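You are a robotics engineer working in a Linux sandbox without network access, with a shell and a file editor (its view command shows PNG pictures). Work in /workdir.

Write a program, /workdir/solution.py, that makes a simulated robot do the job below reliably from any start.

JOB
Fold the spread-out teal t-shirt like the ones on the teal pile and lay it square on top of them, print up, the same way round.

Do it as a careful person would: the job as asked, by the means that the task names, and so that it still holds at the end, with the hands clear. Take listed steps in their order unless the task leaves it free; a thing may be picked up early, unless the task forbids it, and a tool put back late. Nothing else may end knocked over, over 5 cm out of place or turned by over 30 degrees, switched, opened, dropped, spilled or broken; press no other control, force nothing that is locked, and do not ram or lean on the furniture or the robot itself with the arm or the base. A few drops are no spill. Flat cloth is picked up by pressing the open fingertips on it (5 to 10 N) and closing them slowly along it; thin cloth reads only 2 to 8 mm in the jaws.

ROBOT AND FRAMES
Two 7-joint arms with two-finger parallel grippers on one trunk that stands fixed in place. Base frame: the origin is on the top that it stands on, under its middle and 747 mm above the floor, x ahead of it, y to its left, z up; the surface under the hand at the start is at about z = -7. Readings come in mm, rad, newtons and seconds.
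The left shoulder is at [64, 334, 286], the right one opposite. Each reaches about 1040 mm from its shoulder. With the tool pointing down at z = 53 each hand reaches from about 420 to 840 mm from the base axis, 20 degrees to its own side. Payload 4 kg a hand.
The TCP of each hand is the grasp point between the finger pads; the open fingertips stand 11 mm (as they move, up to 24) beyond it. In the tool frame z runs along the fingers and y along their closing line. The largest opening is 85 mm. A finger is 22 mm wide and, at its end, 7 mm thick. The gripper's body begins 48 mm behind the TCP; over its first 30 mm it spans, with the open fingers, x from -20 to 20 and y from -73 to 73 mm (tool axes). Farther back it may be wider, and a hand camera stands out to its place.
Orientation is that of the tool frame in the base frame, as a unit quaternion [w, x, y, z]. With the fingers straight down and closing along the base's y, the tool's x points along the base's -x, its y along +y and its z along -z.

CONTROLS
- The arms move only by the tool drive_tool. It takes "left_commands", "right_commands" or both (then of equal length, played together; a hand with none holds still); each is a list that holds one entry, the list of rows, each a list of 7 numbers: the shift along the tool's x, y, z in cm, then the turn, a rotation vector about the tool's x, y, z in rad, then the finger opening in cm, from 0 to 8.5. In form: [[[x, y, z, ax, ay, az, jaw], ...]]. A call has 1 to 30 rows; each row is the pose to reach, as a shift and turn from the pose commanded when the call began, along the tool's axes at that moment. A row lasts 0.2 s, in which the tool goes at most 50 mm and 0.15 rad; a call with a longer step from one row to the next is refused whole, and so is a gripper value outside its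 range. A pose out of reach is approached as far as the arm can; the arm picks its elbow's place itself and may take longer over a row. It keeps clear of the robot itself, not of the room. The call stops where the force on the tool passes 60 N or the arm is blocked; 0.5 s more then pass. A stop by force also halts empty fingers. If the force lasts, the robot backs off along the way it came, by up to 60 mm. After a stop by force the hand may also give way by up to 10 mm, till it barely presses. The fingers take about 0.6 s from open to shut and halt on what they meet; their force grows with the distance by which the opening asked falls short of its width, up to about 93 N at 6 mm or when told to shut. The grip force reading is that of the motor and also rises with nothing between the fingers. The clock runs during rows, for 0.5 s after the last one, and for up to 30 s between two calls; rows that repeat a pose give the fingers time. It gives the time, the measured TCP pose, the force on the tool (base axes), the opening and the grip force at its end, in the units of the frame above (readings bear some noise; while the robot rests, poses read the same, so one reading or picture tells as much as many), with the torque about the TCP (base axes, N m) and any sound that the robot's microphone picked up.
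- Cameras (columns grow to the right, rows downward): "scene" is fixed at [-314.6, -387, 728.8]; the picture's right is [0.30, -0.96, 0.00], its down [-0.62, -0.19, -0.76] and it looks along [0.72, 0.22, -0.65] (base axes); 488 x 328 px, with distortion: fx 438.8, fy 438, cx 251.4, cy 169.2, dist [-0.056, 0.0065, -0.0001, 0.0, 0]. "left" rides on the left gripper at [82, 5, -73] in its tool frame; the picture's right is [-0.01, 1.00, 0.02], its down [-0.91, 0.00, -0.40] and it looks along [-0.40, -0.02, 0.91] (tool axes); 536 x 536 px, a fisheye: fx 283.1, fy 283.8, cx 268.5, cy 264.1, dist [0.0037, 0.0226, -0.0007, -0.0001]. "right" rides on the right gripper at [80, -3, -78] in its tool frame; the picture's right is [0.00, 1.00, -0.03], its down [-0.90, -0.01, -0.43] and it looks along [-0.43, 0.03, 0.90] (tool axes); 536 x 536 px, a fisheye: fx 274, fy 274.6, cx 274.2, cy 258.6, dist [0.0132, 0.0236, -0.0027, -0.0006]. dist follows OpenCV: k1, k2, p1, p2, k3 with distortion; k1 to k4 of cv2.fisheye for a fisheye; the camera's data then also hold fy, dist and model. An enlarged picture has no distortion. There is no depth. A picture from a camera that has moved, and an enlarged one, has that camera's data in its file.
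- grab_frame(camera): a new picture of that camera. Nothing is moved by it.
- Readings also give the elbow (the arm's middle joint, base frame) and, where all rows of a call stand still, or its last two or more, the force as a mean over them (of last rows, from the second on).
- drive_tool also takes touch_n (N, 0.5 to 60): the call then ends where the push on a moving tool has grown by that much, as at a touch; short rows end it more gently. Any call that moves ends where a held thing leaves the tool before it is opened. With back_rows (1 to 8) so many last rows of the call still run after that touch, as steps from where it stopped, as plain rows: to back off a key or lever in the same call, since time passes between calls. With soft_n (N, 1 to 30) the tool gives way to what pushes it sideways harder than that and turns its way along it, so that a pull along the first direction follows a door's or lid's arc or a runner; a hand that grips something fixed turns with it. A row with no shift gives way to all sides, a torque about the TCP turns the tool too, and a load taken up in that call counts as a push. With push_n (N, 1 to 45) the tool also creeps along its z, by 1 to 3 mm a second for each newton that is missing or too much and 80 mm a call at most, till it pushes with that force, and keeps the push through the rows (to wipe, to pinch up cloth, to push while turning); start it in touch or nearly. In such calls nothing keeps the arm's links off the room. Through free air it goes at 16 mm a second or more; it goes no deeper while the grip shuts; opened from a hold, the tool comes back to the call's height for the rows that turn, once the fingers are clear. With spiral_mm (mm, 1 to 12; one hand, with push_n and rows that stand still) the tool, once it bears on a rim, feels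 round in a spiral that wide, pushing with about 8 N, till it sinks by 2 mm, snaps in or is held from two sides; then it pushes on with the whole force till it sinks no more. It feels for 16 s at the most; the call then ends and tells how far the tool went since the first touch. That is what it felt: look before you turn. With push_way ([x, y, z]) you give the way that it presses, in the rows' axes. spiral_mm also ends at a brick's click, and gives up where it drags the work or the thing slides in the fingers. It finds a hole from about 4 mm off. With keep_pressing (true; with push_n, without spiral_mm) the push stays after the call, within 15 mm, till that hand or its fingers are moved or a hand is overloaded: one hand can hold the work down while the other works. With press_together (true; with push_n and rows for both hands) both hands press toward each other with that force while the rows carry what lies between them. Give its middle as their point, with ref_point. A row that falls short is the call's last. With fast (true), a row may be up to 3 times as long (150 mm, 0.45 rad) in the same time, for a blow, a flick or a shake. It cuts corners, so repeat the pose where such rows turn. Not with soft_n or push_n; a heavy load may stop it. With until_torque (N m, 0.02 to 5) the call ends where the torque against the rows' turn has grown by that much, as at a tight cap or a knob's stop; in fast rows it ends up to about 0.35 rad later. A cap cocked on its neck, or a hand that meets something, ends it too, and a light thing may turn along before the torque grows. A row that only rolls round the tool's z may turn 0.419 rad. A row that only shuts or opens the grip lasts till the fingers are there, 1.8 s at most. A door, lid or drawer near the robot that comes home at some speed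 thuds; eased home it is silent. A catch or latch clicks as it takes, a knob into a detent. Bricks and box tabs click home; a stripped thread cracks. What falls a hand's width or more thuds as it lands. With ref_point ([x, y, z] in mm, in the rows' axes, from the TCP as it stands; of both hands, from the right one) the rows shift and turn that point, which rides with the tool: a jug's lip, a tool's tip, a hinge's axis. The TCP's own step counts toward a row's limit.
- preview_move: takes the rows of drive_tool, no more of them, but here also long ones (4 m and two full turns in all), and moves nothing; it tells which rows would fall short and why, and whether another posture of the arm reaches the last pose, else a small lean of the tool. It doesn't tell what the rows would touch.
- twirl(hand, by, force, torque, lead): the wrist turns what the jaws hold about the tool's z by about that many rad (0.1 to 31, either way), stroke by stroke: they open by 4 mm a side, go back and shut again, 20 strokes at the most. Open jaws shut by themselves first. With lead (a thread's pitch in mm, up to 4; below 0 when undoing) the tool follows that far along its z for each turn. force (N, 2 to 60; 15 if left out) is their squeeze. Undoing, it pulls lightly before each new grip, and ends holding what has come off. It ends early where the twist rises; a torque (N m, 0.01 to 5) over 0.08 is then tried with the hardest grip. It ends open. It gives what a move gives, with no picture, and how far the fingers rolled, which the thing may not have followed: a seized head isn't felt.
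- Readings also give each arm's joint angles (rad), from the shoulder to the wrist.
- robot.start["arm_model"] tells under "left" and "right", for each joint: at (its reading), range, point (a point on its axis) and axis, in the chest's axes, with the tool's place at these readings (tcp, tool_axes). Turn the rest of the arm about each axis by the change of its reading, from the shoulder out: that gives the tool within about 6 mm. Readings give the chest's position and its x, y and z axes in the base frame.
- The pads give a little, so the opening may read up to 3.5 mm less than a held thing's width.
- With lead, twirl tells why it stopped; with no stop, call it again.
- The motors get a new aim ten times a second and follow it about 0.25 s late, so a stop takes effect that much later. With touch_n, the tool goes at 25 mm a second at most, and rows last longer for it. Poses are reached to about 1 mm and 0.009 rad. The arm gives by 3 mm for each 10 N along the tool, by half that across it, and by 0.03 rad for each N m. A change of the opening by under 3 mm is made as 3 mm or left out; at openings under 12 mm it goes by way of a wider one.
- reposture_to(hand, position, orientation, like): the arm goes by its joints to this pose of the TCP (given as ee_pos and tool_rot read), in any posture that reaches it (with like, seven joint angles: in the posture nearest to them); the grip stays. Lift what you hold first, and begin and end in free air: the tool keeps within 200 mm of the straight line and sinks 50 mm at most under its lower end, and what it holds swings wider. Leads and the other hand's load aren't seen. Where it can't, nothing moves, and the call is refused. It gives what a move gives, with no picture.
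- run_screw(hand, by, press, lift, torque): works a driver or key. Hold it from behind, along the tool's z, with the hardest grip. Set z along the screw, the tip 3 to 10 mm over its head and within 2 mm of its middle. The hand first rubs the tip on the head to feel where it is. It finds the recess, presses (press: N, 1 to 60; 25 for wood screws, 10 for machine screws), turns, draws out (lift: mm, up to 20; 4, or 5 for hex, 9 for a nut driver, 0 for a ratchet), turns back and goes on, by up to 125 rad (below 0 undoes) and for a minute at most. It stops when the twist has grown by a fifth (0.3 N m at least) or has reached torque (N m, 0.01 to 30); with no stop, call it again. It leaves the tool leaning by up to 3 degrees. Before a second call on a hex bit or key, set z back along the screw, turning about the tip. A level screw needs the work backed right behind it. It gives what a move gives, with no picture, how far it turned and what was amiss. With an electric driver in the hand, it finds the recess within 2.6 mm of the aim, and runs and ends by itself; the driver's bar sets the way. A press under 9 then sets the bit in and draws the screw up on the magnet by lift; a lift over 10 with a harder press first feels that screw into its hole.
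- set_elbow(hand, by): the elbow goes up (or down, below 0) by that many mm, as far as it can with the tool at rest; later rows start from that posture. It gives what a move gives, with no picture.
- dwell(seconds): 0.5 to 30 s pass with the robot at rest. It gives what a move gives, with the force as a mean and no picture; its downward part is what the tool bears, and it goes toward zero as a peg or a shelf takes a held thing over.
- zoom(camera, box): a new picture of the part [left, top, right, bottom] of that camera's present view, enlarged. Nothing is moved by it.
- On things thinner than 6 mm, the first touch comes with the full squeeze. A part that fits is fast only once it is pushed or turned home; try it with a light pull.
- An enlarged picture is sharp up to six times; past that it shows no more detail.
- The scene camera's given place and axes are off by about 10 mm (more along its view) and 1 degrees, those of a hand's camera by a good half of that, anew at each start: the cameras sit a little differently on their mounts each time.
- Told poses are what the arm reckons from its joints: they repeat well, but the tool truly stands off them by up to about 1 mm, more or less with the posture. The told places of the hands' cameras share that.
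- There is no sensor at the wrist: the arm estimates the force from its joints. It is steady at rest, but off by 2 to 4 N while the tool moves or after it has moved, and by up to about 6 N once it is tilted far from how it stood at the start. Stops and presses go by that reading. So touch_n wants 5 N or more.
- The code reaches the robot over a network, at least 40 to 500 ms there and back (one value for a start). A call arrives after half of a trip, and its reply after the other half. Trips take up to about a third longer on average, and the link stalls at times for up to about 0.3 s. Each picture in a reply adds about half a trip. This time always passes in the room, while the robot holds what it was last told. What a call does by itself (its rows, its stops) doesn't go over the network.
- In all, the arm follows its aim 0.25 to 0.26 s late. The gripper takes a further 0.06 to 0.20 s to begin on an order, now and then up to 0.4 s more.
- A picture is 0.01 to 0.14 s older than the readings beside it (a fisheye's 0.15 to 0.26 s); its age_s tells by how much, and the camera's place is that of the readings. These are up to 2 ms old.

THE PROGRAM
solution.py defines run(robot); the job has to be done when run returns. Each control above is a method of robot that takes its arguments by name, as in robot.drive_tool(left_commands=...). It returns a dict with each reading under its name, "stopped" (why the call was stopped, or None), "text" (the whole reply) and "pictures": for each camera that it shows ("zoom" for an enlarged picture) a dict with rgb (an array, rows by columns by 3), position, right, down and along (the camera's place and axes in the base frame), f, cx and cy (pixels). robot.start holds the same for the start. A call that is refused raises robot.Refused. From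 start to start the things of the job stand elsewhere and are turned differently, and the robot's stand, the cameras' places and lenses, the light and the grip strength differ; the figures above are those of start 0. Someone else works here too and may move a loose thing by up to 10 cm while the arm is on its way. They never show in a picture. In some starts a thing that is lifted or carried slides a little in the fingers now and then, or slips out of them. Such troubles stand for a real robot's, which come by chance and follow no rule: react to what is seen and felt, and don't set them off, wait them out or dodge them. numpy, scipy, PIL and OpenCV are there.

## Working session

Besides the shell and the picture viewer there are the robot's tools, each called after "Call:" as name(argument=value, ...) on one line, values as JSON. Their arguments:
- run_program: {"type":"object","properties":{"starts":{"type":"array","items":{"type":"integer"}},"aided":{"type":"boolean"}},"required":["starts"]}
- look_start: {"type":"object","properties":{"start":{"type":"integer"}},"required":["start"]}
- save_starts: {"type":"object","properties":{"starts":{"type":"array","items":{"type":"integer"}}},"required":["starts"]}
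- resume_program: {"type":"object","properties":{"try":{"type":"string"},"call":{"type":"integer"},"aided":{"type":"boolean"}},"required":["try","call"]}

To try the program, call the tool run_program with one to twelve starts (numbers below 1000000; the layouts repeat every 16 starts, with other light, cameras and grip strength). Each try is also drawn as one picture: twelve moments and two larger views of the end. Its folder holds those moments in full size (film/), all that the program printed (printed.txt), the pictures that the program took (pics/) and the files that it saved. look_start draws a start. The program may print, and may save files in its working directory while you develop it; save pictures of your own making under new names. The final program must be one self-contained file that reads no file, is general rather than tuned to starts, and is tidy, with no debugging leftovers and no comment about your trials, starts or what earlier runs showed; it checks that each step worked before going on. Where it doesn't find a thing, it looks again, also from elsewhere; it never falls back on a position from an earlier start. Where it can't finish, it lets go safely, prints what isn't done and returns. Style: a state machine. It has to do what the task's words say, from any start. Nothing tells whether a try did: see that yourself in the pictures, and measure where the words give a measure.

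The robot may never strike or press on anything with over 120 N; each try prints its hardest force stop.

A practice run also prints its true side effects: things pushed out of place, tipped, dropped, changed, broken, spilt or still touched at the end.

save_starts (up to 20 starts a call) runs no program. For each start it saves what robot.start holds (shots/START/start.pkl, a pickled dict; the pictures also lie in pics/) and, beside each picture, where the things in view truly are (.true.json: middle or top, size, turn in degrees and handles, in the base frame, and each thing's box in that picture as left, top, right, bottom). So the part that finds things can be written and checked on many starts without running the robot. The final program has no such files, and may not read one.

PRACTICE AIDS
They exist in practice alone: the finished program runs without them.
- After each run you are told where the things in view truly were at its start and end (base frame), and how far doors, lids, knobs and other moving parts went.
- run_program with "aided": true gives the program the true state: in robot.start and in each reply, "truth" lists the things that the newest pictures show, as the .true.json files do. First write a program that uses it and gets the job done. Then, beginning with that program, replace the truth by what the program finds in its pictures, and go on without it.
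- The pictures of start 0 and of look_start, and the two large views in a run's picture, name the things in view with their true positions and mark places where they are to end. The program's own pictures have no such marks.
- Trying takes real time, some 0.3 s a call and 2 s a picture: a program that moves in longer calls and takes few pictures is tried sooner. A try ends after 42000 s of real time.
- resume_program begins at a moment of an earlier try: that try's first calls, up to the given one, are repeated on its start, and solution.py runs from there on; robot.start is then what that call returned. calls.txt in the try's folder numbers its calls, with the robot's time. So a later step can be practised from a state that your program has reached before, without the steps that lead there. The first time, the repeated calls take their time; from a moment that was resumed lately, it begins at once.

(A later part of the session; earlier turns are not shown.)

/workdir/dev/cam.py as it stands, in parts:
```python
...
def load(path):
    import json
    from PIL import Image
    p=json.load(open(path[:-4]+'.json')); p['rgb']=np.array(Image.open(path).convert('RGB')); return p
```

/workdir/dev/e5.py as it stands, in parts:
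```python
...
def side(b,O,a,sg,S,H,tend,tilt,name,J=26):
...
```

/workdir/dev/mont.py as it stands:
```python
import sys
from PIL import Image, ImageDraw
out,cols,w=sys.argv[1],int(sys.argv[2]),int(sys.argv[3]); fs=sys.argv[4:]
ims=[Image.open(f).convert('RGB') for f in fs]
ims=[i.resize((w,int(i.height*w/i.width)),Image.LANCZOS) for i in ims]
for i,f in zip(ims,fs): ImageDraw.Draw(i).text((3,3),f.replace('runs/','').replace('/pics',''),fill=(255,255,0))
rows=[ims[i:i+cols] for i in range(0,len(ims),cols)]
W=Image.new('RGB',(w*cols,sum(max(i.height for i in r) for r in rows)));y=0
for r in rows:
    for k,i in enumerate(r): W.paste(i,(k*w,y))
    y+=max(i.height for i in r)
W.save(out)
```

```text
#63 follow<pinch t122.5 r532 [269,-3,23] Fz9.8 w6.5 g34.5 q[0.7,0.7,-0.3,2.3,-0.2,-0.1,0.6] | [286,-96,22] Fz17.8 w6.0 g25.3 q[-0.0,0.8,-0.7,2.4,-1.4,-0.1,-0.4]
#64 follow<stack t125.6 r584 [267,-2,220] Fz0.5 w6.0 g34.1 q[0.8,0.1,-0.1,2.1,-0.1,0.6,0.5] | [289,-96,220] Fz-1.8 w5.2 g57.1 q[0.6,0.1,0.1,2.1,-0.5,0.9,-1.5]
#65 follow<stack t129.6 r657 [339,-414,234] Fz-0.1 w6.0 g33.9 q[1.2,1.1,-0.1,0.3,0.0,1.3,0.3] | [352,-510,235] Fz-0.4 w5.2 g56.7 q[-0.2,0.4,0.7,1.8,-0.4,1.4,-0.4]
   TRUTH [[333.0, -427.0, 60.0], [335.0, -531.0, 59.0], [355.0, -419.0, 125.0], [337.0, -481.0, 99.0]] [367.0, -458.0, 67.0] 234.0
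PILEFLAME [(array([-0.912,  2.176]), np.float64(0.021168747929178888))]
#67 follow<stack t133.2 r729 [173,-432,71] Fz3.4 w6.0 g33.9 q[1.3,1.2,-0.2,0.7,-0.0,1.0,0.1] | [177,-527,70] Fz0.7 w4.8 g57.1 q[-0.8,0.5,0.6,2.3,-0.6,0.8,0.4]
#68 follow<let_go t135.3 r754 [177,-419,147] Fz0.2 w25.2 g0.1 q[1.3,1.0,-0.2,0.7,-0.0,1.1,0.1] | [173,-539,148] Fz-1.8 w24.8 g0.0 q[-0.8,0.3,0.7,2.2,-0.4,1.0,0.2]
== verify after call 68
#69 follow<travel t139.9 r757 [226,240,362] Fz-0.7 w25.2 g0.1 q[0.7,-0.3,0.2,1.9,0.0,1.5,0.9] | [236,-433,269] Fz-2.6 w24.8 g0.1 q[-0.3,-0.2,0.2,2.2,0.1,1.2,-1.0]
   TRUTH [[294.0, -425.0, 49.0], [309.0, -556.0, 45.0], [259.0, -418.0, 59.0], [279.0, -483.0, 46.0]] [318.0, -456.0, 34.0] 70.0
   TRUTH [[294.0, -425.0, 49.0], [309.0, -556.0, 45.0], [259.0, -418.0, 59.0], [279.0, -483.0, 46.0]] [318.0, -456.0, 34.0] 70.0
#73 follow<travel t144.4 r761 [226,239,362] Fz-0.7 w25.2 g0.0 q[0.7,-0.3,0.2,1.9,0.0,1.5,0.9] | [228,-251,105] Fz-0.5 w24.8 g0.0 q[0.5,0.3,-0.4,2.4,0.6,0.7,-2.9]
#74 follow<_v t145.5 r761 [226,239,362] Fz-0.7 w25.2 g0.1 q[0.7,-0.3,0.2,1.9,0.0,1.5,0.9] | [228,-251,40] Fz-1.1 w24.8 g0.1 q[0.8,0.6,-0.1,2.5,0.7,0.4,-3.1]
   TRUTH [[294.0, -425.0, 49.0], [309.0, -556.0, 45.0], [259.0, -418.0, 59.0], [279.0, -483.0, 46.0]] [318.0, -456.0, 34.0] 70.0

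start 14: the program crashed; ended at 156 s after 71 calls; force stops 0; side effects: club tee is still touched; picture: runs/013_start14/film.png
truly, at the start (base frame, mm): teal t-shirt middle [225.0, -115.0, -6.0], its own corners (two of the hem, then the upper outer ends) [[5.0, -169.0, -7.0], [212.0, -341.0, -4.0], [441.0, -181.0, -6.0], [120.0, 86.0, -6.0]], the middle of its top edge [327.0, 9.0, -7.0], 100% lying open; folded teal t-shirt middle [390.0, -467.0, 21.0], turned -56.0 degrees; folded teal t-shirt middle [393.0, -476.0, 1.0], turned -59.0 degrees
truly, at the end (base frame, mm): teal t-shirt middle [385.0, -476.0, 47.0], its own corners (two of the hem, then the upper outer ends) [[430.0, -401.0, 42.0], [465.0, -473.0, 45.0], [418.0, -443.0, 43.0], [423.0, -472.0, 53.0]], the middle of its top edge [458.0, -431.0, 35.0], 29% lying open; folded teal t-shirt middle [388.0, -468.0, 21.0], turned -56.0 degrees; folded teal t-shirt middle [391.0, -477.0, 1.0], turned -58.0 degrees
.3 q[1.1,0.8,-0.2,1.9,0.5,0.5,2.1] | [271,-174,17] Fz6.8 w50.0 g0.7 q[0.6,0.6,0.2,2.4,-0.9,0.3,-0.4]
   TRUTH [[105.0, -248.0, -7.0], [154.0, -290.0, -7.0], [276.0, -47.0, -8.0], [323.0, -91.0, -3.0]] [343.0, -14.0, -7.0] 16.0
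MOVED False
#66 follow<pinch t144.2 r587 [204,-121,20] Fz13.1 w6.1 g34.4 q[1.1,0.8,-0.2,1.9,0.5,0.5,2.1] | [272,-175,20] Fz12.6 w4.8 g80.6 q[0.6,0.6,0.2,2.4,-0.9,0.2,-0.4]
#67 follow<stack t146.9 r639 [203,-118,220] Fz-0.1 w6.1 g34.3 q[1.0,0.4,-0.4,1.6,0.3,1.0,2.3] | [268,-175,223] Fz1.1 w4.8 g80.6 q[1.1,0.0,0.6,2.2,-0.1,1.0,-1.1]
#68 follow<stack t150.4 r697 [446,-371,233] Fz2.3 w6.1 g33.6 q[1.2,1.1,-0.2,0.3,0.6,1.4,2.8] | [502,-444,237] Fz0.5 w4.8 g80.7 q[0.2,0.6,0.9,1.5,-0.5,1.4,-0.3]
   TRUTH [[460.0, -386.0, 58.0], [503.0, -438.0, 71.0], [475.0, -400.0, 106.0], [500.0, -416.0, 120.0]] [506.0, -393.0, 69.0] 235.0
PILEFLAME [(array([-1.96 ,  1.269]), np.float64(0.020838327380820587))]
#70 follow<stack t154.4 r767 [314,-462,73] Fz2.4 w6.1 g32.9 q[1.3,1.3,-0.3,0.3,0.5,1.1,2.7] | [357,-541,69] Fz0.6 w4.8 g80.8 q[-0.1,0.6,0.7,2.0,-0.6,0.8,0.3]
   !! left hand out of reach, approached as far as the arm can: row 14 (row 14: the arm would meet the other arm; short by 8.0 mm and 0.017 rad)
#71 follow<let_go t156.1 r787 [312,-459,80] Fz0.9 w24.8 g0.0 q[1.3,1.3,-0.3,0.3,0.5,1.1,2.7] | [359,-542,89] Fz0.0 w24.8 g0.0 q[-0.1,0.6,0.7,2.0,-0.5,0.8,0.2]
   !! left hand out of reach, approached as far as the arm can: row 3 (row 3: the arm would meet the other arm; short by 11.0 mm and 0.0 rad)
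Traceback (most recent call last):
  File "solution.py", line 963, in run
    Job(Spy(robot)).run()
    ~~~~~~~~~~~~~~~~~~~^^
  File "solution.py", line 706, in run
    state = steps[state]()
  File "solution.py", line 958, in g
    return f(self)
  File "solution.py", line 886, in stack
    self.arms.let_go(25.0)
    ~~~~~~~~~~~~~~~~^^^^^^
  File "solution.py", line 664, in let_go
    self.follow([self.poses, self.poses, clear, clear + np.r_[40 * UP, 0, 0, 0]], speed=160, jaws=opening)
    ~~~~~~~~~~~^^^^^^^^^^^^^^^^^^^^^^^^^^^^^^^^^^^^^^^^^^^^^^^^^^^^^^^^^^^^^^^^^^^^^^^^^^^^^^^^^^^^^^^^^^^
  File "solution.py", line 598, in follow
    raise Trouble(self.reply["stopped"] or "a pose was out of reach")
<run_path>.Trouble: a pose was out of reach
```

```bash
cd /workdir && cat > dev/sheet.py <<'EOF'
import sys,glob,cv2,numpy as np
W=int(sys.argv[1]); cells=[]
for d in sys.argv[2:]:
    fs=(sorted(glob.glob(d+'/tv*_g.png'))[-1:] or [d+'/x'])+[d+'/end.png',d+'/side.png']
    ims=[]
    for f in fs:
        im=cv2.imread(f) if glob.glob(f) else np.zeros((520,520,3),'u1')
        if 'tv' in f: im=im[70:-70,70:-70]
        im=cv2.resize(im,(W,W),interpolation=cv2.INTER_AREA); im=np.clip(im*(120/np.median(im[W*2//5:W*3//5,W*2//5:W*3//5,1]+1e-3)),0,255).astype('u1')
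        if not ims: cv2.putText(im,d[5:],(4,14),0,.5,(0,0,255),2)
        ims.append(im)
    cells.append(np.hstack(ims))
if len(cells)%2: cells.append(0*cells[0])
cv2.imwrite('pics/m.png',np.vstack([np.hstack(cells[i:i+2]) for i in range(0,len(cells),2)]))
EOF
python3 dev/sheet.py 300 runs/013_start{2,3,6,7,12,13}; for s in 1 2 3 6 7 8 10 12 13 14; do echo == $s; grep -E "^PARAM" runs/013_start$s/printed.txt | cut -c1-120;  grep -A2 "^SHIRT" runs/013_start$s/printed.txt | tail -2; done
```

```text
== 1
PARAM 1 {'f1': (72, 72, 145, 45), 'f2': (76, 78, 138, 15), 'spread': 32, 'jaw': 36.0, 'rel': 22}
    1 [76. 74. 75. 75. 76. 76. 76. 77. 78. 78. 77. 79. 78. 79. 77. 74.]
    -1 [72. 71. 72. 71. 71. 71. 71. 71. 71. 71. 73. 73. 74. 75. 77. 76.]
== 2
PARAM 2 {'f1': (72, 72, 145, 45), 'f2': (76, 78, 138, 15), 'spread': 40, 'jaw': 36.0, 'rel': 22}
    1 [82. 83. 84. 84. 84. 83. 83. 82. 82. 81. 80. 81. 81. 82. 82. 81.]
    -1 [86. 85. 86. 85. 84. 84. 84. 84. 84. 83. 83. 83. 82. 81. 80. 78.]
== 3
PARAM 3 {'f1': (72, 72, 145, 45), 'f2': (76, 78, 138, 15), 'spread': 48, 'jaw': 36.0, 'rel': 22}
    1 [84. 84. 83. 81. 81. 80. 79. 78. 77. 77. 77. 77. 75. 76. 76. 76.]
    -1 [66. 66. 68. 68. 69. 70. 71. 71. 72. 72. 74. 75. 75. 76. 75. 76.]
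== 6
PARAM 6 {'f1': (74, 64, 150, 45), 'f2': (78, 70, 142, 15), 'spread': 40, 'jaw': 36.0, 'rel': 22}
    1 [62. 61. 61. 61. 61. 60. 59. 59. 59. 59. 60. 60. 61. 62. 63. 65.]
    -1 [94. 90. 90. 88. 86. 85. 83. 82. 81. 79. 78. 76. 76. 73. 70. 69.]
== 7
PARAM 10 {'f1': (66, 68, 148, 45), 'f2': (70, 74, 140, 15), 'spread': 48, 'jaw': 26.0, 'rel': 22}
    1 [78. 79. 79. 77. 74. 74. 73. 72. 72. 71. 72. 72. 71. 72. 72. 72.]
    -1 [80. 89. 82. 73. 74. 74. 76. 76. 76. 76. 77. 77. 78. 79. 76. 77.]
== 8
PARAM 8 {'f1': (66, 68, 148, 45), 'f2': (70, 74, 140, 15), 'spread': 32, 'jaw': 36.0, 'rel': 22}
    1 [63. 63. 64. 65. 64. 64. 64. 63. 63. 63. 64. 64. 63. 66. 67. 67.]
    -1 [70. 69. 70. 70. 71. 71. 71. 72. 73. 72. 73. 72. 72. 73. 72. 75.]
== 10
PARAM 10 {'f1': (66, 68, 148, 45), 'f2': (70, 74, 140, 15), 'spread': 48, 'jaw': 26.0, 'rel': 22}
    1 [68. 68. 70. 70. 71. 71. 71. 71. 71. 70. 70. 71. 72. 75. 74. 75.]
    -1 [60. 59. 60. 60. 60. 60. 60. 61. 61. 61. 62. 61. 61. 63. 64. 66.]
== 12
PARAM 12 {'f1': (72, 72, 145, 45), 'f2': (76, 78, 138, 15), 'spread': 40, 'jaw': 26.0, 'rel': 22}
    1 [79. 76. 76. 78. 77. 77. 77. 77. 77. 76. 76. 76. 76. 75. 76. 75.]
    -1 [80. 79. 80. 81. 81. 81. 82. 82. 82. 82. 83. 83. 82. 83. 85. 83.]
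== 13
PARAM 13 {'f1': (74, 64, 150, 45), 'f2': (78, 70, 142, 15), 'spread': 40, 'jaw': 50.0, 'rel': 22}
    1 [79. 76. 75. 74. 74. 73. 71. 70. 68. 67. 65. 65. 64. 63. 63. 64.]
    -1 [72. 72. 74. 74. 74. 73. 71. 71. 70. 70. 71. 71. 72. 71. 69. 68.]
== 14
PARAM 14 {'f1': (72, 72, 145, 45), 'f2': (76, 78, 138, 15), 'spread': 40, 'jaw': 50.0, 'rel': 22}
    1 [77. 75. 79. 80. 80. 78. 78. 78. 77. 78. 79. 79. 79. 78. 79. 79.]
    -1 [76. 76. 77. 77. 78. 78. 79. 79. 80. 80. 82. 82. 82. 83. 83. 84.]
```

View /workdir/pics/m.png

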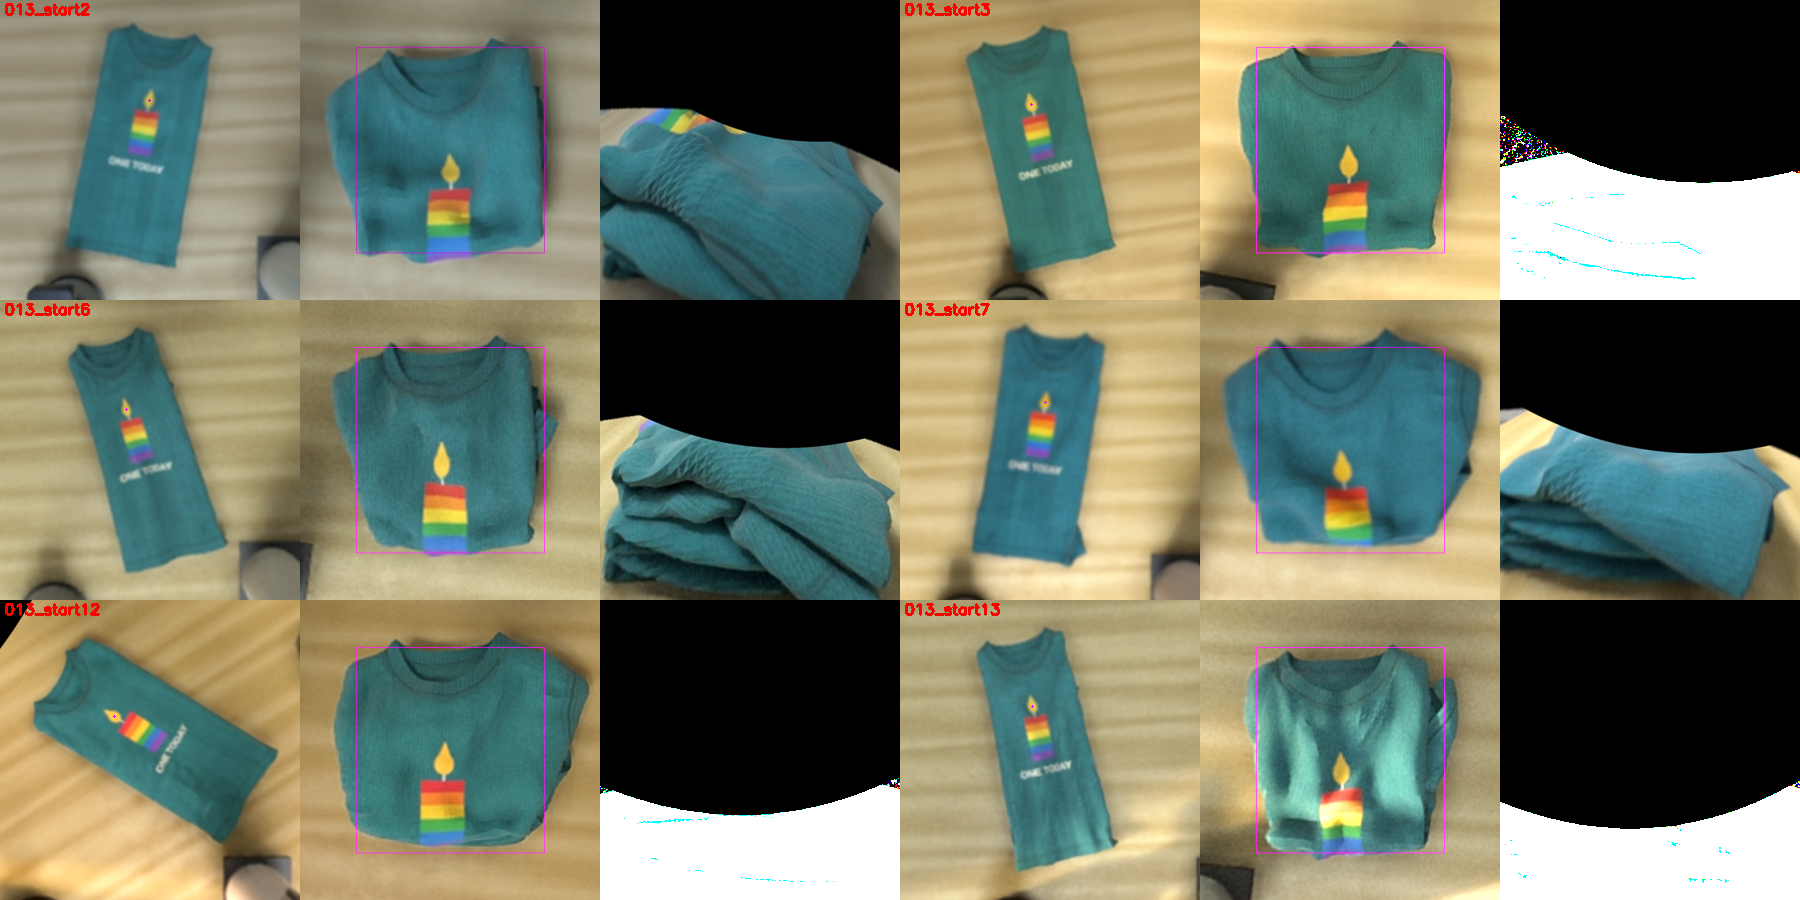

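```bash
cd /workdir && f(){ grep -v TRUTH runs/013_start$1/printed.txt | sed -E 's/ Fz[-0-9.]+ w[0-9.]+ g[0-9.]+//g; s/ r[0-9]+ / /; s/out of reach, approached as far as the arm can//' | grep -v -E "^    |File|Trace|^$" | cut -c1-210; }; f 4 | head -42; echo; f 9 | sed -n '/after call 3[0-9]/,$p' | head -16
```

```text
PARAM 4 {'f1': (74, 64, 150, 45), 'f2': (78, 70, 142, 15), 'spread': 32, 'jaw': 36.0, 'rel': 22}
#1 follow<travel t5.5 [227,239,363] q[0.6,-0.3,0.1,1.9,0.0,1.5,2.3] | [342,-109,363] q[0.3,0.1,-0.4,1.6,0.1,1.5,-2.4]
#4 follow<travel t10.3 [227,239,363] q[0.6,-0.3,0.1,1.9,0.0,1.5,2.3] | [222,-109,362] q[0.4,-0.1,-0.5,1.8,-0.0,1.5,-2.3]
#7 follow<travel t14.6 [227,239,363] q[0.6,-0.3,0.1,1.9,0.0,1.5,2.3] | [257,-460,363] q[0.0,-0.2,0.4,1.9,0.1,1.5,-1.1]
#10 follow<travel t19.4 [227,239,363] q[0.6,-0.3,0.1,1.9,0.0,1.5,2.3] | [214,-112,363] q[0.5,-0.1,-0.4,1.8,-0.0,1.5,-1.4]
#13 follow<travel t24.3 [227,239,363] q[0.6,-0.3,0.1,1.9,0.0,1.5,2.3] | [107,-223,362] q[0.5,-0.3,-0.3,1.9,-0.1,1.8,-1.3]
#16 follow<travel t30.4 [227,239,363] q[0.6,-0.3,0.1,1.9,0.0,1.5,2.3] | [214,-222,332] q[1.1,-0.3,0.3,2.0,0.1,1.4,1.3]
CAL [-4.904  2.103  3.544  0.001  0.017  0.   ] 1.355262684150089 [0.983 0.985] 2.110836816044293
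#19 follow<travel t37.3 [227,239,363] q[0.6,-0.3,0.1,1.9,0.0,1.5,2.3] | [124,-445,274] q[-0.5,-0.5,0.3,2.3,0.1,1.3,2.2]
#22 follow<travel t41.4 [227,239,363] q[0.6,-0.3,0.1,1.9,0.0,1.5,2.3] | [60,-543,270] q[-0.9,-0.5,-0.1,2.5,0.6,1.0,1.3]
PILE [ 107.46  -526.078] -11.994102227882887 [175.22  151.814] [-27.647  11.516] 35.651795921481664
== inspect after call 24
#25 follow<travel t44.6 [227,239,362] q[0.6,-0.3,0.1,1.9,0.0,1.5,2.3] | [115,-412,307] q[-0.8,-0.4,-0.2,2.2,0.1,1.5,1.4]
   !! right hand : row 5 (row 5: the arm would meet the robot's body; short by 9.0 mm and 0.052 rad)
#26 raise_elbows<travel t45.5 [227,239,363] q[0.6,-0.3,0.1,1.9,0.0,1.5,2.3] | [115,-413,307] q[-0.8,-0.4,-0.2,2.2,0.1,1.5,1.4]
#27 follow<travel t46.5 [227,239,362] q[0.6,-0.3,0.1,1.9,0.0,1.5,2.3] | [115,-412,307] q[-0.8,-0.4,-0.2,2.2,0.1,1.5,1.4]
   !! right hand : row 1 (row 1: the arm would meet the robot's body; short by 24.0 mm and 0.017 rad)
#28 raise_elbows<travel t47.4 [227,239,362] q[0.6,-0.3,0.1,1.9,0.0,1.5,2.3] | [115,-412,307] q[-0.8,-0.4,-0.2,2.2,0.1,1.5,1.4]
#29 travel<look t63.5 [226,239,403] q[-1.1,-0.6,-0.7,1.8,-0.4,1.8,-3.1] | [115,-412,307] q[-0.8,-0.4,-0.2,2.2,0.1,1.5,1.4]
#30 travel<look t68.7 [226,239,403] q[-1.1,-0.6,-0.7,1.8,-0.4,1.8,-3.1] | [201,-181,405] q[0.9,-0.3,0.1,1.8,0.0,1.6,0.0]
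#31 follow<travel t69.5 [226,239,363] q[-1.2,-0.7,-0.7,1.9,-0.4,1.8,-2.9] | [201,-182,364] q[0.9,-0.3,0.1,1.9,0.0,1.5,0.0]
SHIRT [ 69.676 -72.782] -23.121709590446965 -1.5671683894028552 353.2491431149826 [238.695  -0.083]
== fold_side after call 33
PLAN 0.1 [[120.29, -13.93, -0.64, -0.4, 0.0, 0.0], [375.54, -133.79, -0.64, 2.74, -0.0, 0.0]]
#34 follow<travel t74.6 [188,146,266] q[-1.4,-1.2,-0.6,2.1,-0.6,2.1,-2.7] | [270,-163,257] q[0.8,-0.0,0.2,2.1,0.0,1.1,0.2]
   !! left hand : row 4 (row 4: the arm would meet the robot's body; short by 14.0 mm and 0.0 rad)
#35 raise_elbows<travel t75.5 [188,147,267] q[-1.4,-1.2,-0.6,2.1,-0.6,2.0,-2.7] | [271,-163,257] q[0.8,-0.0,0.2,2.1,0.0,1.1,0.2]
   !! left hand : row 1
#36 follow<travel t80.0 [188,144,265] q[-1.4,-1.2,-0.7,2.1,-0.7,2.0,-2.6] | [377,-133,99] q[0.5,0.5,-0.1,2.1,0.1,0.6,2.1]
   !! left hand : row 16 (row 16: the arm would meet the robot's body; short by 4.0 mm and 0.07 rad)
#37 raise_elbows<travel t81.0 [188,144,265] q[-1.4,-1.2,-0.7,2.1,-0.7,2.0,-2.6] | [377,-133,99] q[0.5,0.5,-0.1,2.1,0.1,0.6,2.1]
   !! left hand : row 1
# 38 reposture_to REFUSED it found no way there; nothing moved
Refused: it found no way there; nothing moved
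The above exception was the direct cause of the following exception:
<run_path>.Trouble: it found no way there; nothing moved

== inspect after call 34
#35 follow<travel t81.6 [164,169,362] q[1.4,-0.2,0.3,1.9,0.0,1.6,-1.9] | [206,-140,358] q[1.7,-0.2,0.6,1.9,0.1,1.5,-0.3]
SHIRT [  63.177 -208.642] 47.387336655395465 3.1462328461614644 350.2112560338664 [236.59   -1.238]
== fold_side after call 37
PLAN 2.6 [[133.75, -235.32, -7.11, 0.83, 0.14, 0.15], [322.25, -36.33, -7.11, 0.83, -0.04, -0.05]]
#38 follow<travel t90.2 [146,-222,88] q[1.6,0.8,0.5,1.5,-0.6,0.9,-1.7] | [319,-41,91] q[1.3,0.5,0.6,2.1,-0.6,0.6,0.5]
PREVIEW left hand would fall short: row 2, 5 (row 2: the arm would meet the other arm; short by 48.0 mm and 0.035 rad; another posture of the arm reaches the last pose)
PLAN 4.4 [[322.25, -36.33, -7.11, 0.83, 0.0, 0.0], [133.75, -235.32, -7.11, 0.83, 0.29, 0.31]]
#40 follow<travel t94.1 [189,-171,89] q[1.8,0.7,0.6,1.7,-0.5,0.8,-1.8] | [277,-89,90] q[0.9,0.6,0.2,1.9,-0.3,1.0,0.3]
   !! left hand : row 4 (row 4: the arm would meet the other arm; short by 6.0 mm and 0.07 rad)
#41 raise_elbows<travel t96.0 [190,-171,89] q[1.6,0.7,0.3,1.7,-0.2,0.7,-2.0] | [277,-89,90] q[0.9,0.6,0.2,1.9,-0.3,1.0,0.3]
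#42 follow<travel t100.2 [255,-94,87] q[1.3,0.5,0.2,2.0,-0.1,0.3,-1.8] | [303,-140,58] q[0.7,0.7,0.2,1.9,-0.3,1.0,0.5]
   !! stops so far: 1
   !! stopped in row 13 (right hand): the arm was blocked (hand on the other arm); the commanded pose is now the measured one
# 43 reposture_to REFUSED it found no way there; nothing moved
Refused: it found no way there; nothing moved
```

```bash
cd /workdir && python3 -c "
import pickle
d=pickle.load(open('shots/4/start.pkl','rb'))
for k,v in d['arm_model']['left'].items(): print(k,v)
for s in range(16):
    d=pickle.load(open(f'shots/{s}/start.pkl','rb')); print(s,d['left_ee_pos'],[round(x,1) for x in d['left_joint angles']],d['right_ee_pos'],[round(x,1) for x in d['right_joint angles']])
"
```

```text
at [0.65973, 0.78784, 0.01518, 0.63478, -0.01047, 1.71915, 2.48936]
range [[-3.05433, 3.05433], [-2.19911, 2.19911], [-3.05433, 3.05433], [0.03491, 2.53073], [-3.05433, 3.05433], [-2.04204, 2.04204], [-3.05433, 3.05433]]
point [[60.0, 330.0, -128.3], [63.3, 334.2, 0.0], [185.0, 247.9, 148.4], [299.0, 151.4, 296.8], [459.2, 21.5, 327.5], [542.4, -42.1, 343.1], [542.3, -42.2, 175.7]]
axis [[0.0, 0.0, -1.0], [0.6129, 0.7901, 0.0], [0.5601, -0.4344, 0.7054], [0.6044, 0.7966, 0.0107], [0.787, -0.5991, 0.1477], [0.6057, 0.7957, 0.0005], [0.0002, 0.0004, -1.0]]
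slides [False, False, False, False, False, False, False]
tcp [542.4, -42.1, 33.6]
tool_axes [[-1.0, -0.0016, -0.0002], [-0.0016, 1.0, 0.0004], [0.0002, 0.0004, -1.0]]
0 [374.5, -36.1, 259.6] [0.7, 0.5, -0.2, 1.4, 0.1, 1.3, 2.2] [444.6, -510.3, 267.5] [0.1, 0.4, 0.7, 1.6, -0.2, 1.2, -2.4]
1 [537.9, -73.1, 301.2] [0.7, 0.8, 0.0, 0.6, -0.0, 1.7, 2.5] [468.1, -589.4, 267.1] [-0.3, 0.5, 0.4, 1.4, -0.2, 1.3, -2.4]
2 [375.8, -10.8, 263.6] [0.7, 0.4, -0.2, 1.5, 0.1, 1.3, 2.2] [440.6, -614.7, 260.6] [-0.5, 0.4, 0.3, 1.5, -0.1, 1.3, -2.4]
3 [456.0, 62.3, 262.5] [0.3, 0.5, -0.4, 1.4, 0.2, 1.3, 2.4] [515.0, -367.0, 251.7] [0.6, 0.6, 1.2, 1.6, -0.6, 1.4, -2.5]
4 [542.4, -42.1, 319.5] [0.7, 0.8, 0.0, 0.6, -0.0, 1.7, 2.5] [431.5, -632.1, 246.2] [-0.5, 0.5, 0.2, 1.5, -0.1, 1.2, -2.4]
5 [537.2, -83.5, 319.1] [0.7, 0.9, 0.0, 0.4, -0.0, 1.8, 2.4] [373.4, -441.8, 323.3] [1.0, 0.3, 1.6, 1.8, -0.3, 1.4, -2.4]
6 [543.4, -10.8, 317.8] [0.6, 0.7, -0.2, 0.8, 0.1, 1.7, 2.5] [476.0, -582.3, 251.3] [-0.3, 0.5, 0.4, 1.4, -0.2, 1.3, -2.4]
7 [374.8, -33.4, 336.0] [0.9, 0.4, 0.1, 1.3, -0.1, 1.5, 2.3] [415.8, -555.0, 266.8] [-0.2, 0.3, 0.5, 1.6, -0.2, 1.2, -2.4]
8 [374.5, -36.5, 261.9] [0.8, 0.5, -0.1, 1.4, 0.0, 1.3, 2.2] [416.0, -497.6, 323.0] [0.2, 0.3, 0.9, 1.6, -0.2, 1.4, -2.5]
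9 [375.0, -25.1, 270.6] [0.9, 0.4, 0.1, 1.4, -0.0, 1.3, 2.3] [467.9, -589.2, 242.9] [-0.3, 0.5, 0.4, 1.5, -0.2, 1.2, -2.4]
10 [446.3, 485.0, 272.4] [0.3, 0.4, 0.9, 1.7, -0.3, 1.3, -2.4] [370.6, 62.1, 245.5] [0.9, 0.5, 0.0, 1.4, -0.0, 1.2, 2.3]
11 [442.4, 125.5, 273.2] [0.0, 0.4, -0.7, 1.6, 0.3, 1.3, 2.4] [463.1, -283.6, 268.3] [-0.7, 0.7, -1.5, 1.6, 0.7, 1.5, 2.3]
12 [543.4, -11.8, 301.7] [0.5, 0.7, -0.3, 0.8, 0.2, 1.6, 2.4] [422.0, -622.8, 282.6] [-0.5, 0.4, 0.2, 1.4, -0.1, 1.3, -2.4]
13 [543.1, 24.1, 302.1] [0.4, 0.7, -0.3, 0.9, 0.2, 1.6, 2.5] [467.3, -418.2, 264.2] [0.6, 0.5, 1.1, 1.7, -0.4, 1.3, -2.5]
14 [375.6, -12.1, 276.9] [0.8, 0.4, -0.1, 1.5, 0.0, 1.3, 2.3] [446.2, -581.4, 255.8] [-0.3, 0.4, 0.4, 1.5, -0.2, 1.2, -2.4]
15 [452.7, -79.6, 338.6] [0.8, 0.6, 0.0, 0.8, -0.0, 1.7, 2.3] [414.0, -480.6, 292.6] [0.3, 0.3, 0.9, 1.7, -0.2, 1.3, -2.5]
```

```bash
cd /workdir && for s in 1 2 3 6 7 10 12 13 14; do echo == $s; grep -E "^PLAN|^PREVIEW l|^PREVIEW r|^PILE |^TABLE" runs/013_start$s/printed.txt | cut -c1-130; done; python3 dev/mont.py pics/m.png 3 500 runs/013_start4/tv*_run.png runs/013_start10/tv*_run.png runs/013_start1/film/11*.png
```

```text
== 1
PILE [ 383.746 -492.779] 32.39364361421003 [172.621 160.58 ] [-26.106   6.936] 30.630006223406475
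PLAN 1.9 [[404.64, -39.19, -3.18, 4.08, 0.0, 0.0], [239.17, -266.17, -3.18, 0.94, 0.13, 0.18]]
TABLE -7.178232600162472 -3.9955098663205497 26.634496357085926
PLAN 2.7 [[329.35, 12.78, -7.18, 0.93, 0.0, 0.0], [166.83, -209.9, -7.18, 0.93, 0.17, 0.23]]
PLAN 5.4 [[264.84, -104.06, -7.18, 2.51, -0.08, 0.06], [316.56, -141.76, -7.18, -0.63, 0.08, -0.06]]
== 2
PILE [ 201.972 -536.683] 6.564591717124883 [174.189 162.242] [-26.124   6.803] 30.474290762539994
PLAN 0.0 [[108.96, -37.42, -5.5, -0.2, 0.0, 0.0], [387.59, -92.96, -5.5, 2.94, 0.0, 0.0]]
TABLE 0.40013800480350703 5.902722237107399 36.37701299964739
PLAN 0.3 [[95.48, -131.72, 0.4, -0.17, -0.0, 0.0], [369.9, -181.88, 0.4, 2.97, 0.0, -0.0]]
PLAN 5.4 [[257.62, -67.0, 0.4, -1.76, 0.12, 0.61], [242.57, -145.57, 0.4, -1.76, -0.01, -0.03]]
== 3
PILE [ 263.329 -436.308] 11.437368800941252 [171.141 159.564] [-25.854   6.846] 34.28433527502975
PLAN 0.3 [[378.64, 32.64, -1.79, 3.36, 0.0, 0.0], [104.79, -26.87, -1.79, 0.21, 0.0, 0.0]]
TABLE -5.650369401495358 -3.8595921893438936 30.424743085685854
PLAN 0.5 [[128.73, -118.86, -5.65, 0.24, 0.0, 0.0], [398.5, -55.6, -5.65, 3.38, -0.0, -0.0]]
PLAN 3.1 [[244.27, 10.79, -5.65, -1.35, -0.06, 0.24], [265.59, -82.81, -5.65, -1.35, 0.07, -0.3]]
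== 6
PILE [ 224.024 -513.581] 7.520207251422596 [172.937 161.019] [-26.351   6.804] 32.32218545616042
PLAN 1.9 [[100.31, -136.52, -1.44, 0.31, 0.03, 0.01], [370.84, -60.43, -1.44, 0.31, -0.02, -0.01]]
TABLE -1.7666685936117763 -0.32547706190148484 31.996708394258935
PLAN 2.7 [[132.66, -227.13, -1.77, 0.31, 0.19, 0.06], [393.43, -134.06, -1.77, 0.31, -0.05, -0.02]]
PLAN 5.4 [[241.65, -98.7, -1.77, -1.27, -0.17, 0.57], [265.02, -175.21, -1.77, -1.27, 0.02, -0.05]]
== 7
PILE [ 202.59  -534.373] 5.551562139158507 [172.799 160.714] [-26.347   6.424] 31.55657859026375
PLAN 0.2 [[135.78, -59.48, -3.3, -0.15, -0.0, 0.0], [413.07, -98.39, -3.3, 3.0, -0.0, 0.0]]
TABLE -3.8522288368256716 -0.5541990687668852 31.002379521496866
PLAN 0.4 [[128.82, -140.62, -3.85, -0.13, -0.0, 0.0], [399.06, -181.12, -3.85, 3.01, 0.0, -0.0]]
PLAN 4.5 [[283.56, -66.4, -3.85, -1.72, 0.07, 0.46], [269.75, -161.4, -3.85, -1.72, -0.01, -0.07]]
== 10
PILE [  99.028 -168.865] -12.244330349708653 [169.325 160.089] [-26.347   6.84 ] 31.110544875210394
PLAN 2.2 [[393.03, 100.38, -5.54, -0.27, -0.02, 0.0], [123.97, 177.8, -5.54, -0.27, 0.06, -0.02]]
TABLE -4.653671312155037 0.8885019965004077 31.999046871710803
PLAN 2.9 [[410.76, 184.94, -4.65, -0.26, -0.06, 0.01], [142.3, 252.96, -4.65, -0.26, 0.21, -0.06]]
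PLAN 9.1 [[283.78, 221.38, -4.65, 1.3, -0.02, -0.06], [258.56, 128.75, -4.65, -1.84, -0.14, -0.5]]
== 12
PILE [ 414.22  -494.064] 35.32348195746275 [172.789 160.64 ] [-26.527   6.613] 31.93694749287137
PLAN 2.3 [[403.58, -82.84, -0.01, 4.13, 0.0, 0.0], [250.11, -315.76, -0.01, 0.99, 0.15, 0.23]]
TABLE -5.071208227016282 -5.065539100684045 26.871408392187323
PLAN 4.3 [[318.45, -33.5, -5.07, 4.14, 0.0, 0.0], [171.79, -265.63, -5.07, 1.0, 0.23, 0.35]]
PLAN 4.2 [[262.54, -152.71, -5.07, -0.55, -0.31, 0.19], [330.58, -194.79, -5.07, -0.55, 0.26, -0.16]]
== 13
PILE [ 239.855 -472.977] 5.729658041630762 [173.101 160.89 ] [-26.042   6.538] 32.60545965938128
PLAN 0.0 [[404.09, 11.06, 0.26, 3.34, 0.0, 0.0], [127.54, -34.23, 0.26, 0.2, 0.0, 0.0]]
TABLE -5.8998389275354235 -6.161412908813709 26.444046750567573
PLAN 0.6 [[149.4, -128.25, -5.9, 0.21, 0.0, 0.0], [417.85, -61.84, -5.9, 3.36, -0.0, -0.0]]
PLAN 4.0 [[269.8, -9.9, -5.9, -1.36, -0.06, 0.3], [286.63, -88.11, -5.9, -1.36, 0.08, -0.36]]
== 14
PILE [ 390.044 -468.492] 34.29488631445482 [172.118 159.634] [-25.898   6.997] 30.94030456027934
PLAN 3.8 [[68.48, -190.61, -1.39, 0.88, 0.11, 0.13], [246.58, 23.87, -1.39, 0.88, -0.04, -0.05]]
PREVIEW left hand would fall short: row 6 (row 6: the arm would meet the robot's body; short by 9.0 mm and 0.017 rad; another post
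PLAN 4.2 [[357.36, -68.12, -1.39, 4.02, 0.0, 0.0], [179.26, -282.61, -1.39, 0.88, 0.27, 0.32]]
TABLE -7.655081236825849 -6.26637244289911 24.673932117380232
PLAN 4.3 [[280.19, -9.98, -7.66, 4.03, 0.0, 0.0], [107.3, -224.11, -7.66, 0.88, 0.28, 0.34]]
PLAN 3.9 [[206.03, -121.07, -7.66, -0.7, -0.27, 0.23], [267.25, -172.57, -7.66, -0.7, 0.25, -0.21]]
PREVIEW left hand would fall short: row 10 (row 10: the arm would meet the other arm; short by 37.0 mm and 0.017 rad; another post
PLAN 4.0 [[206.03, -121.07, -7.66, 2.44, -0.08, 0.06], [267.25, -172.57, -7.66, -0.7, 0.08, -0.06]]
```

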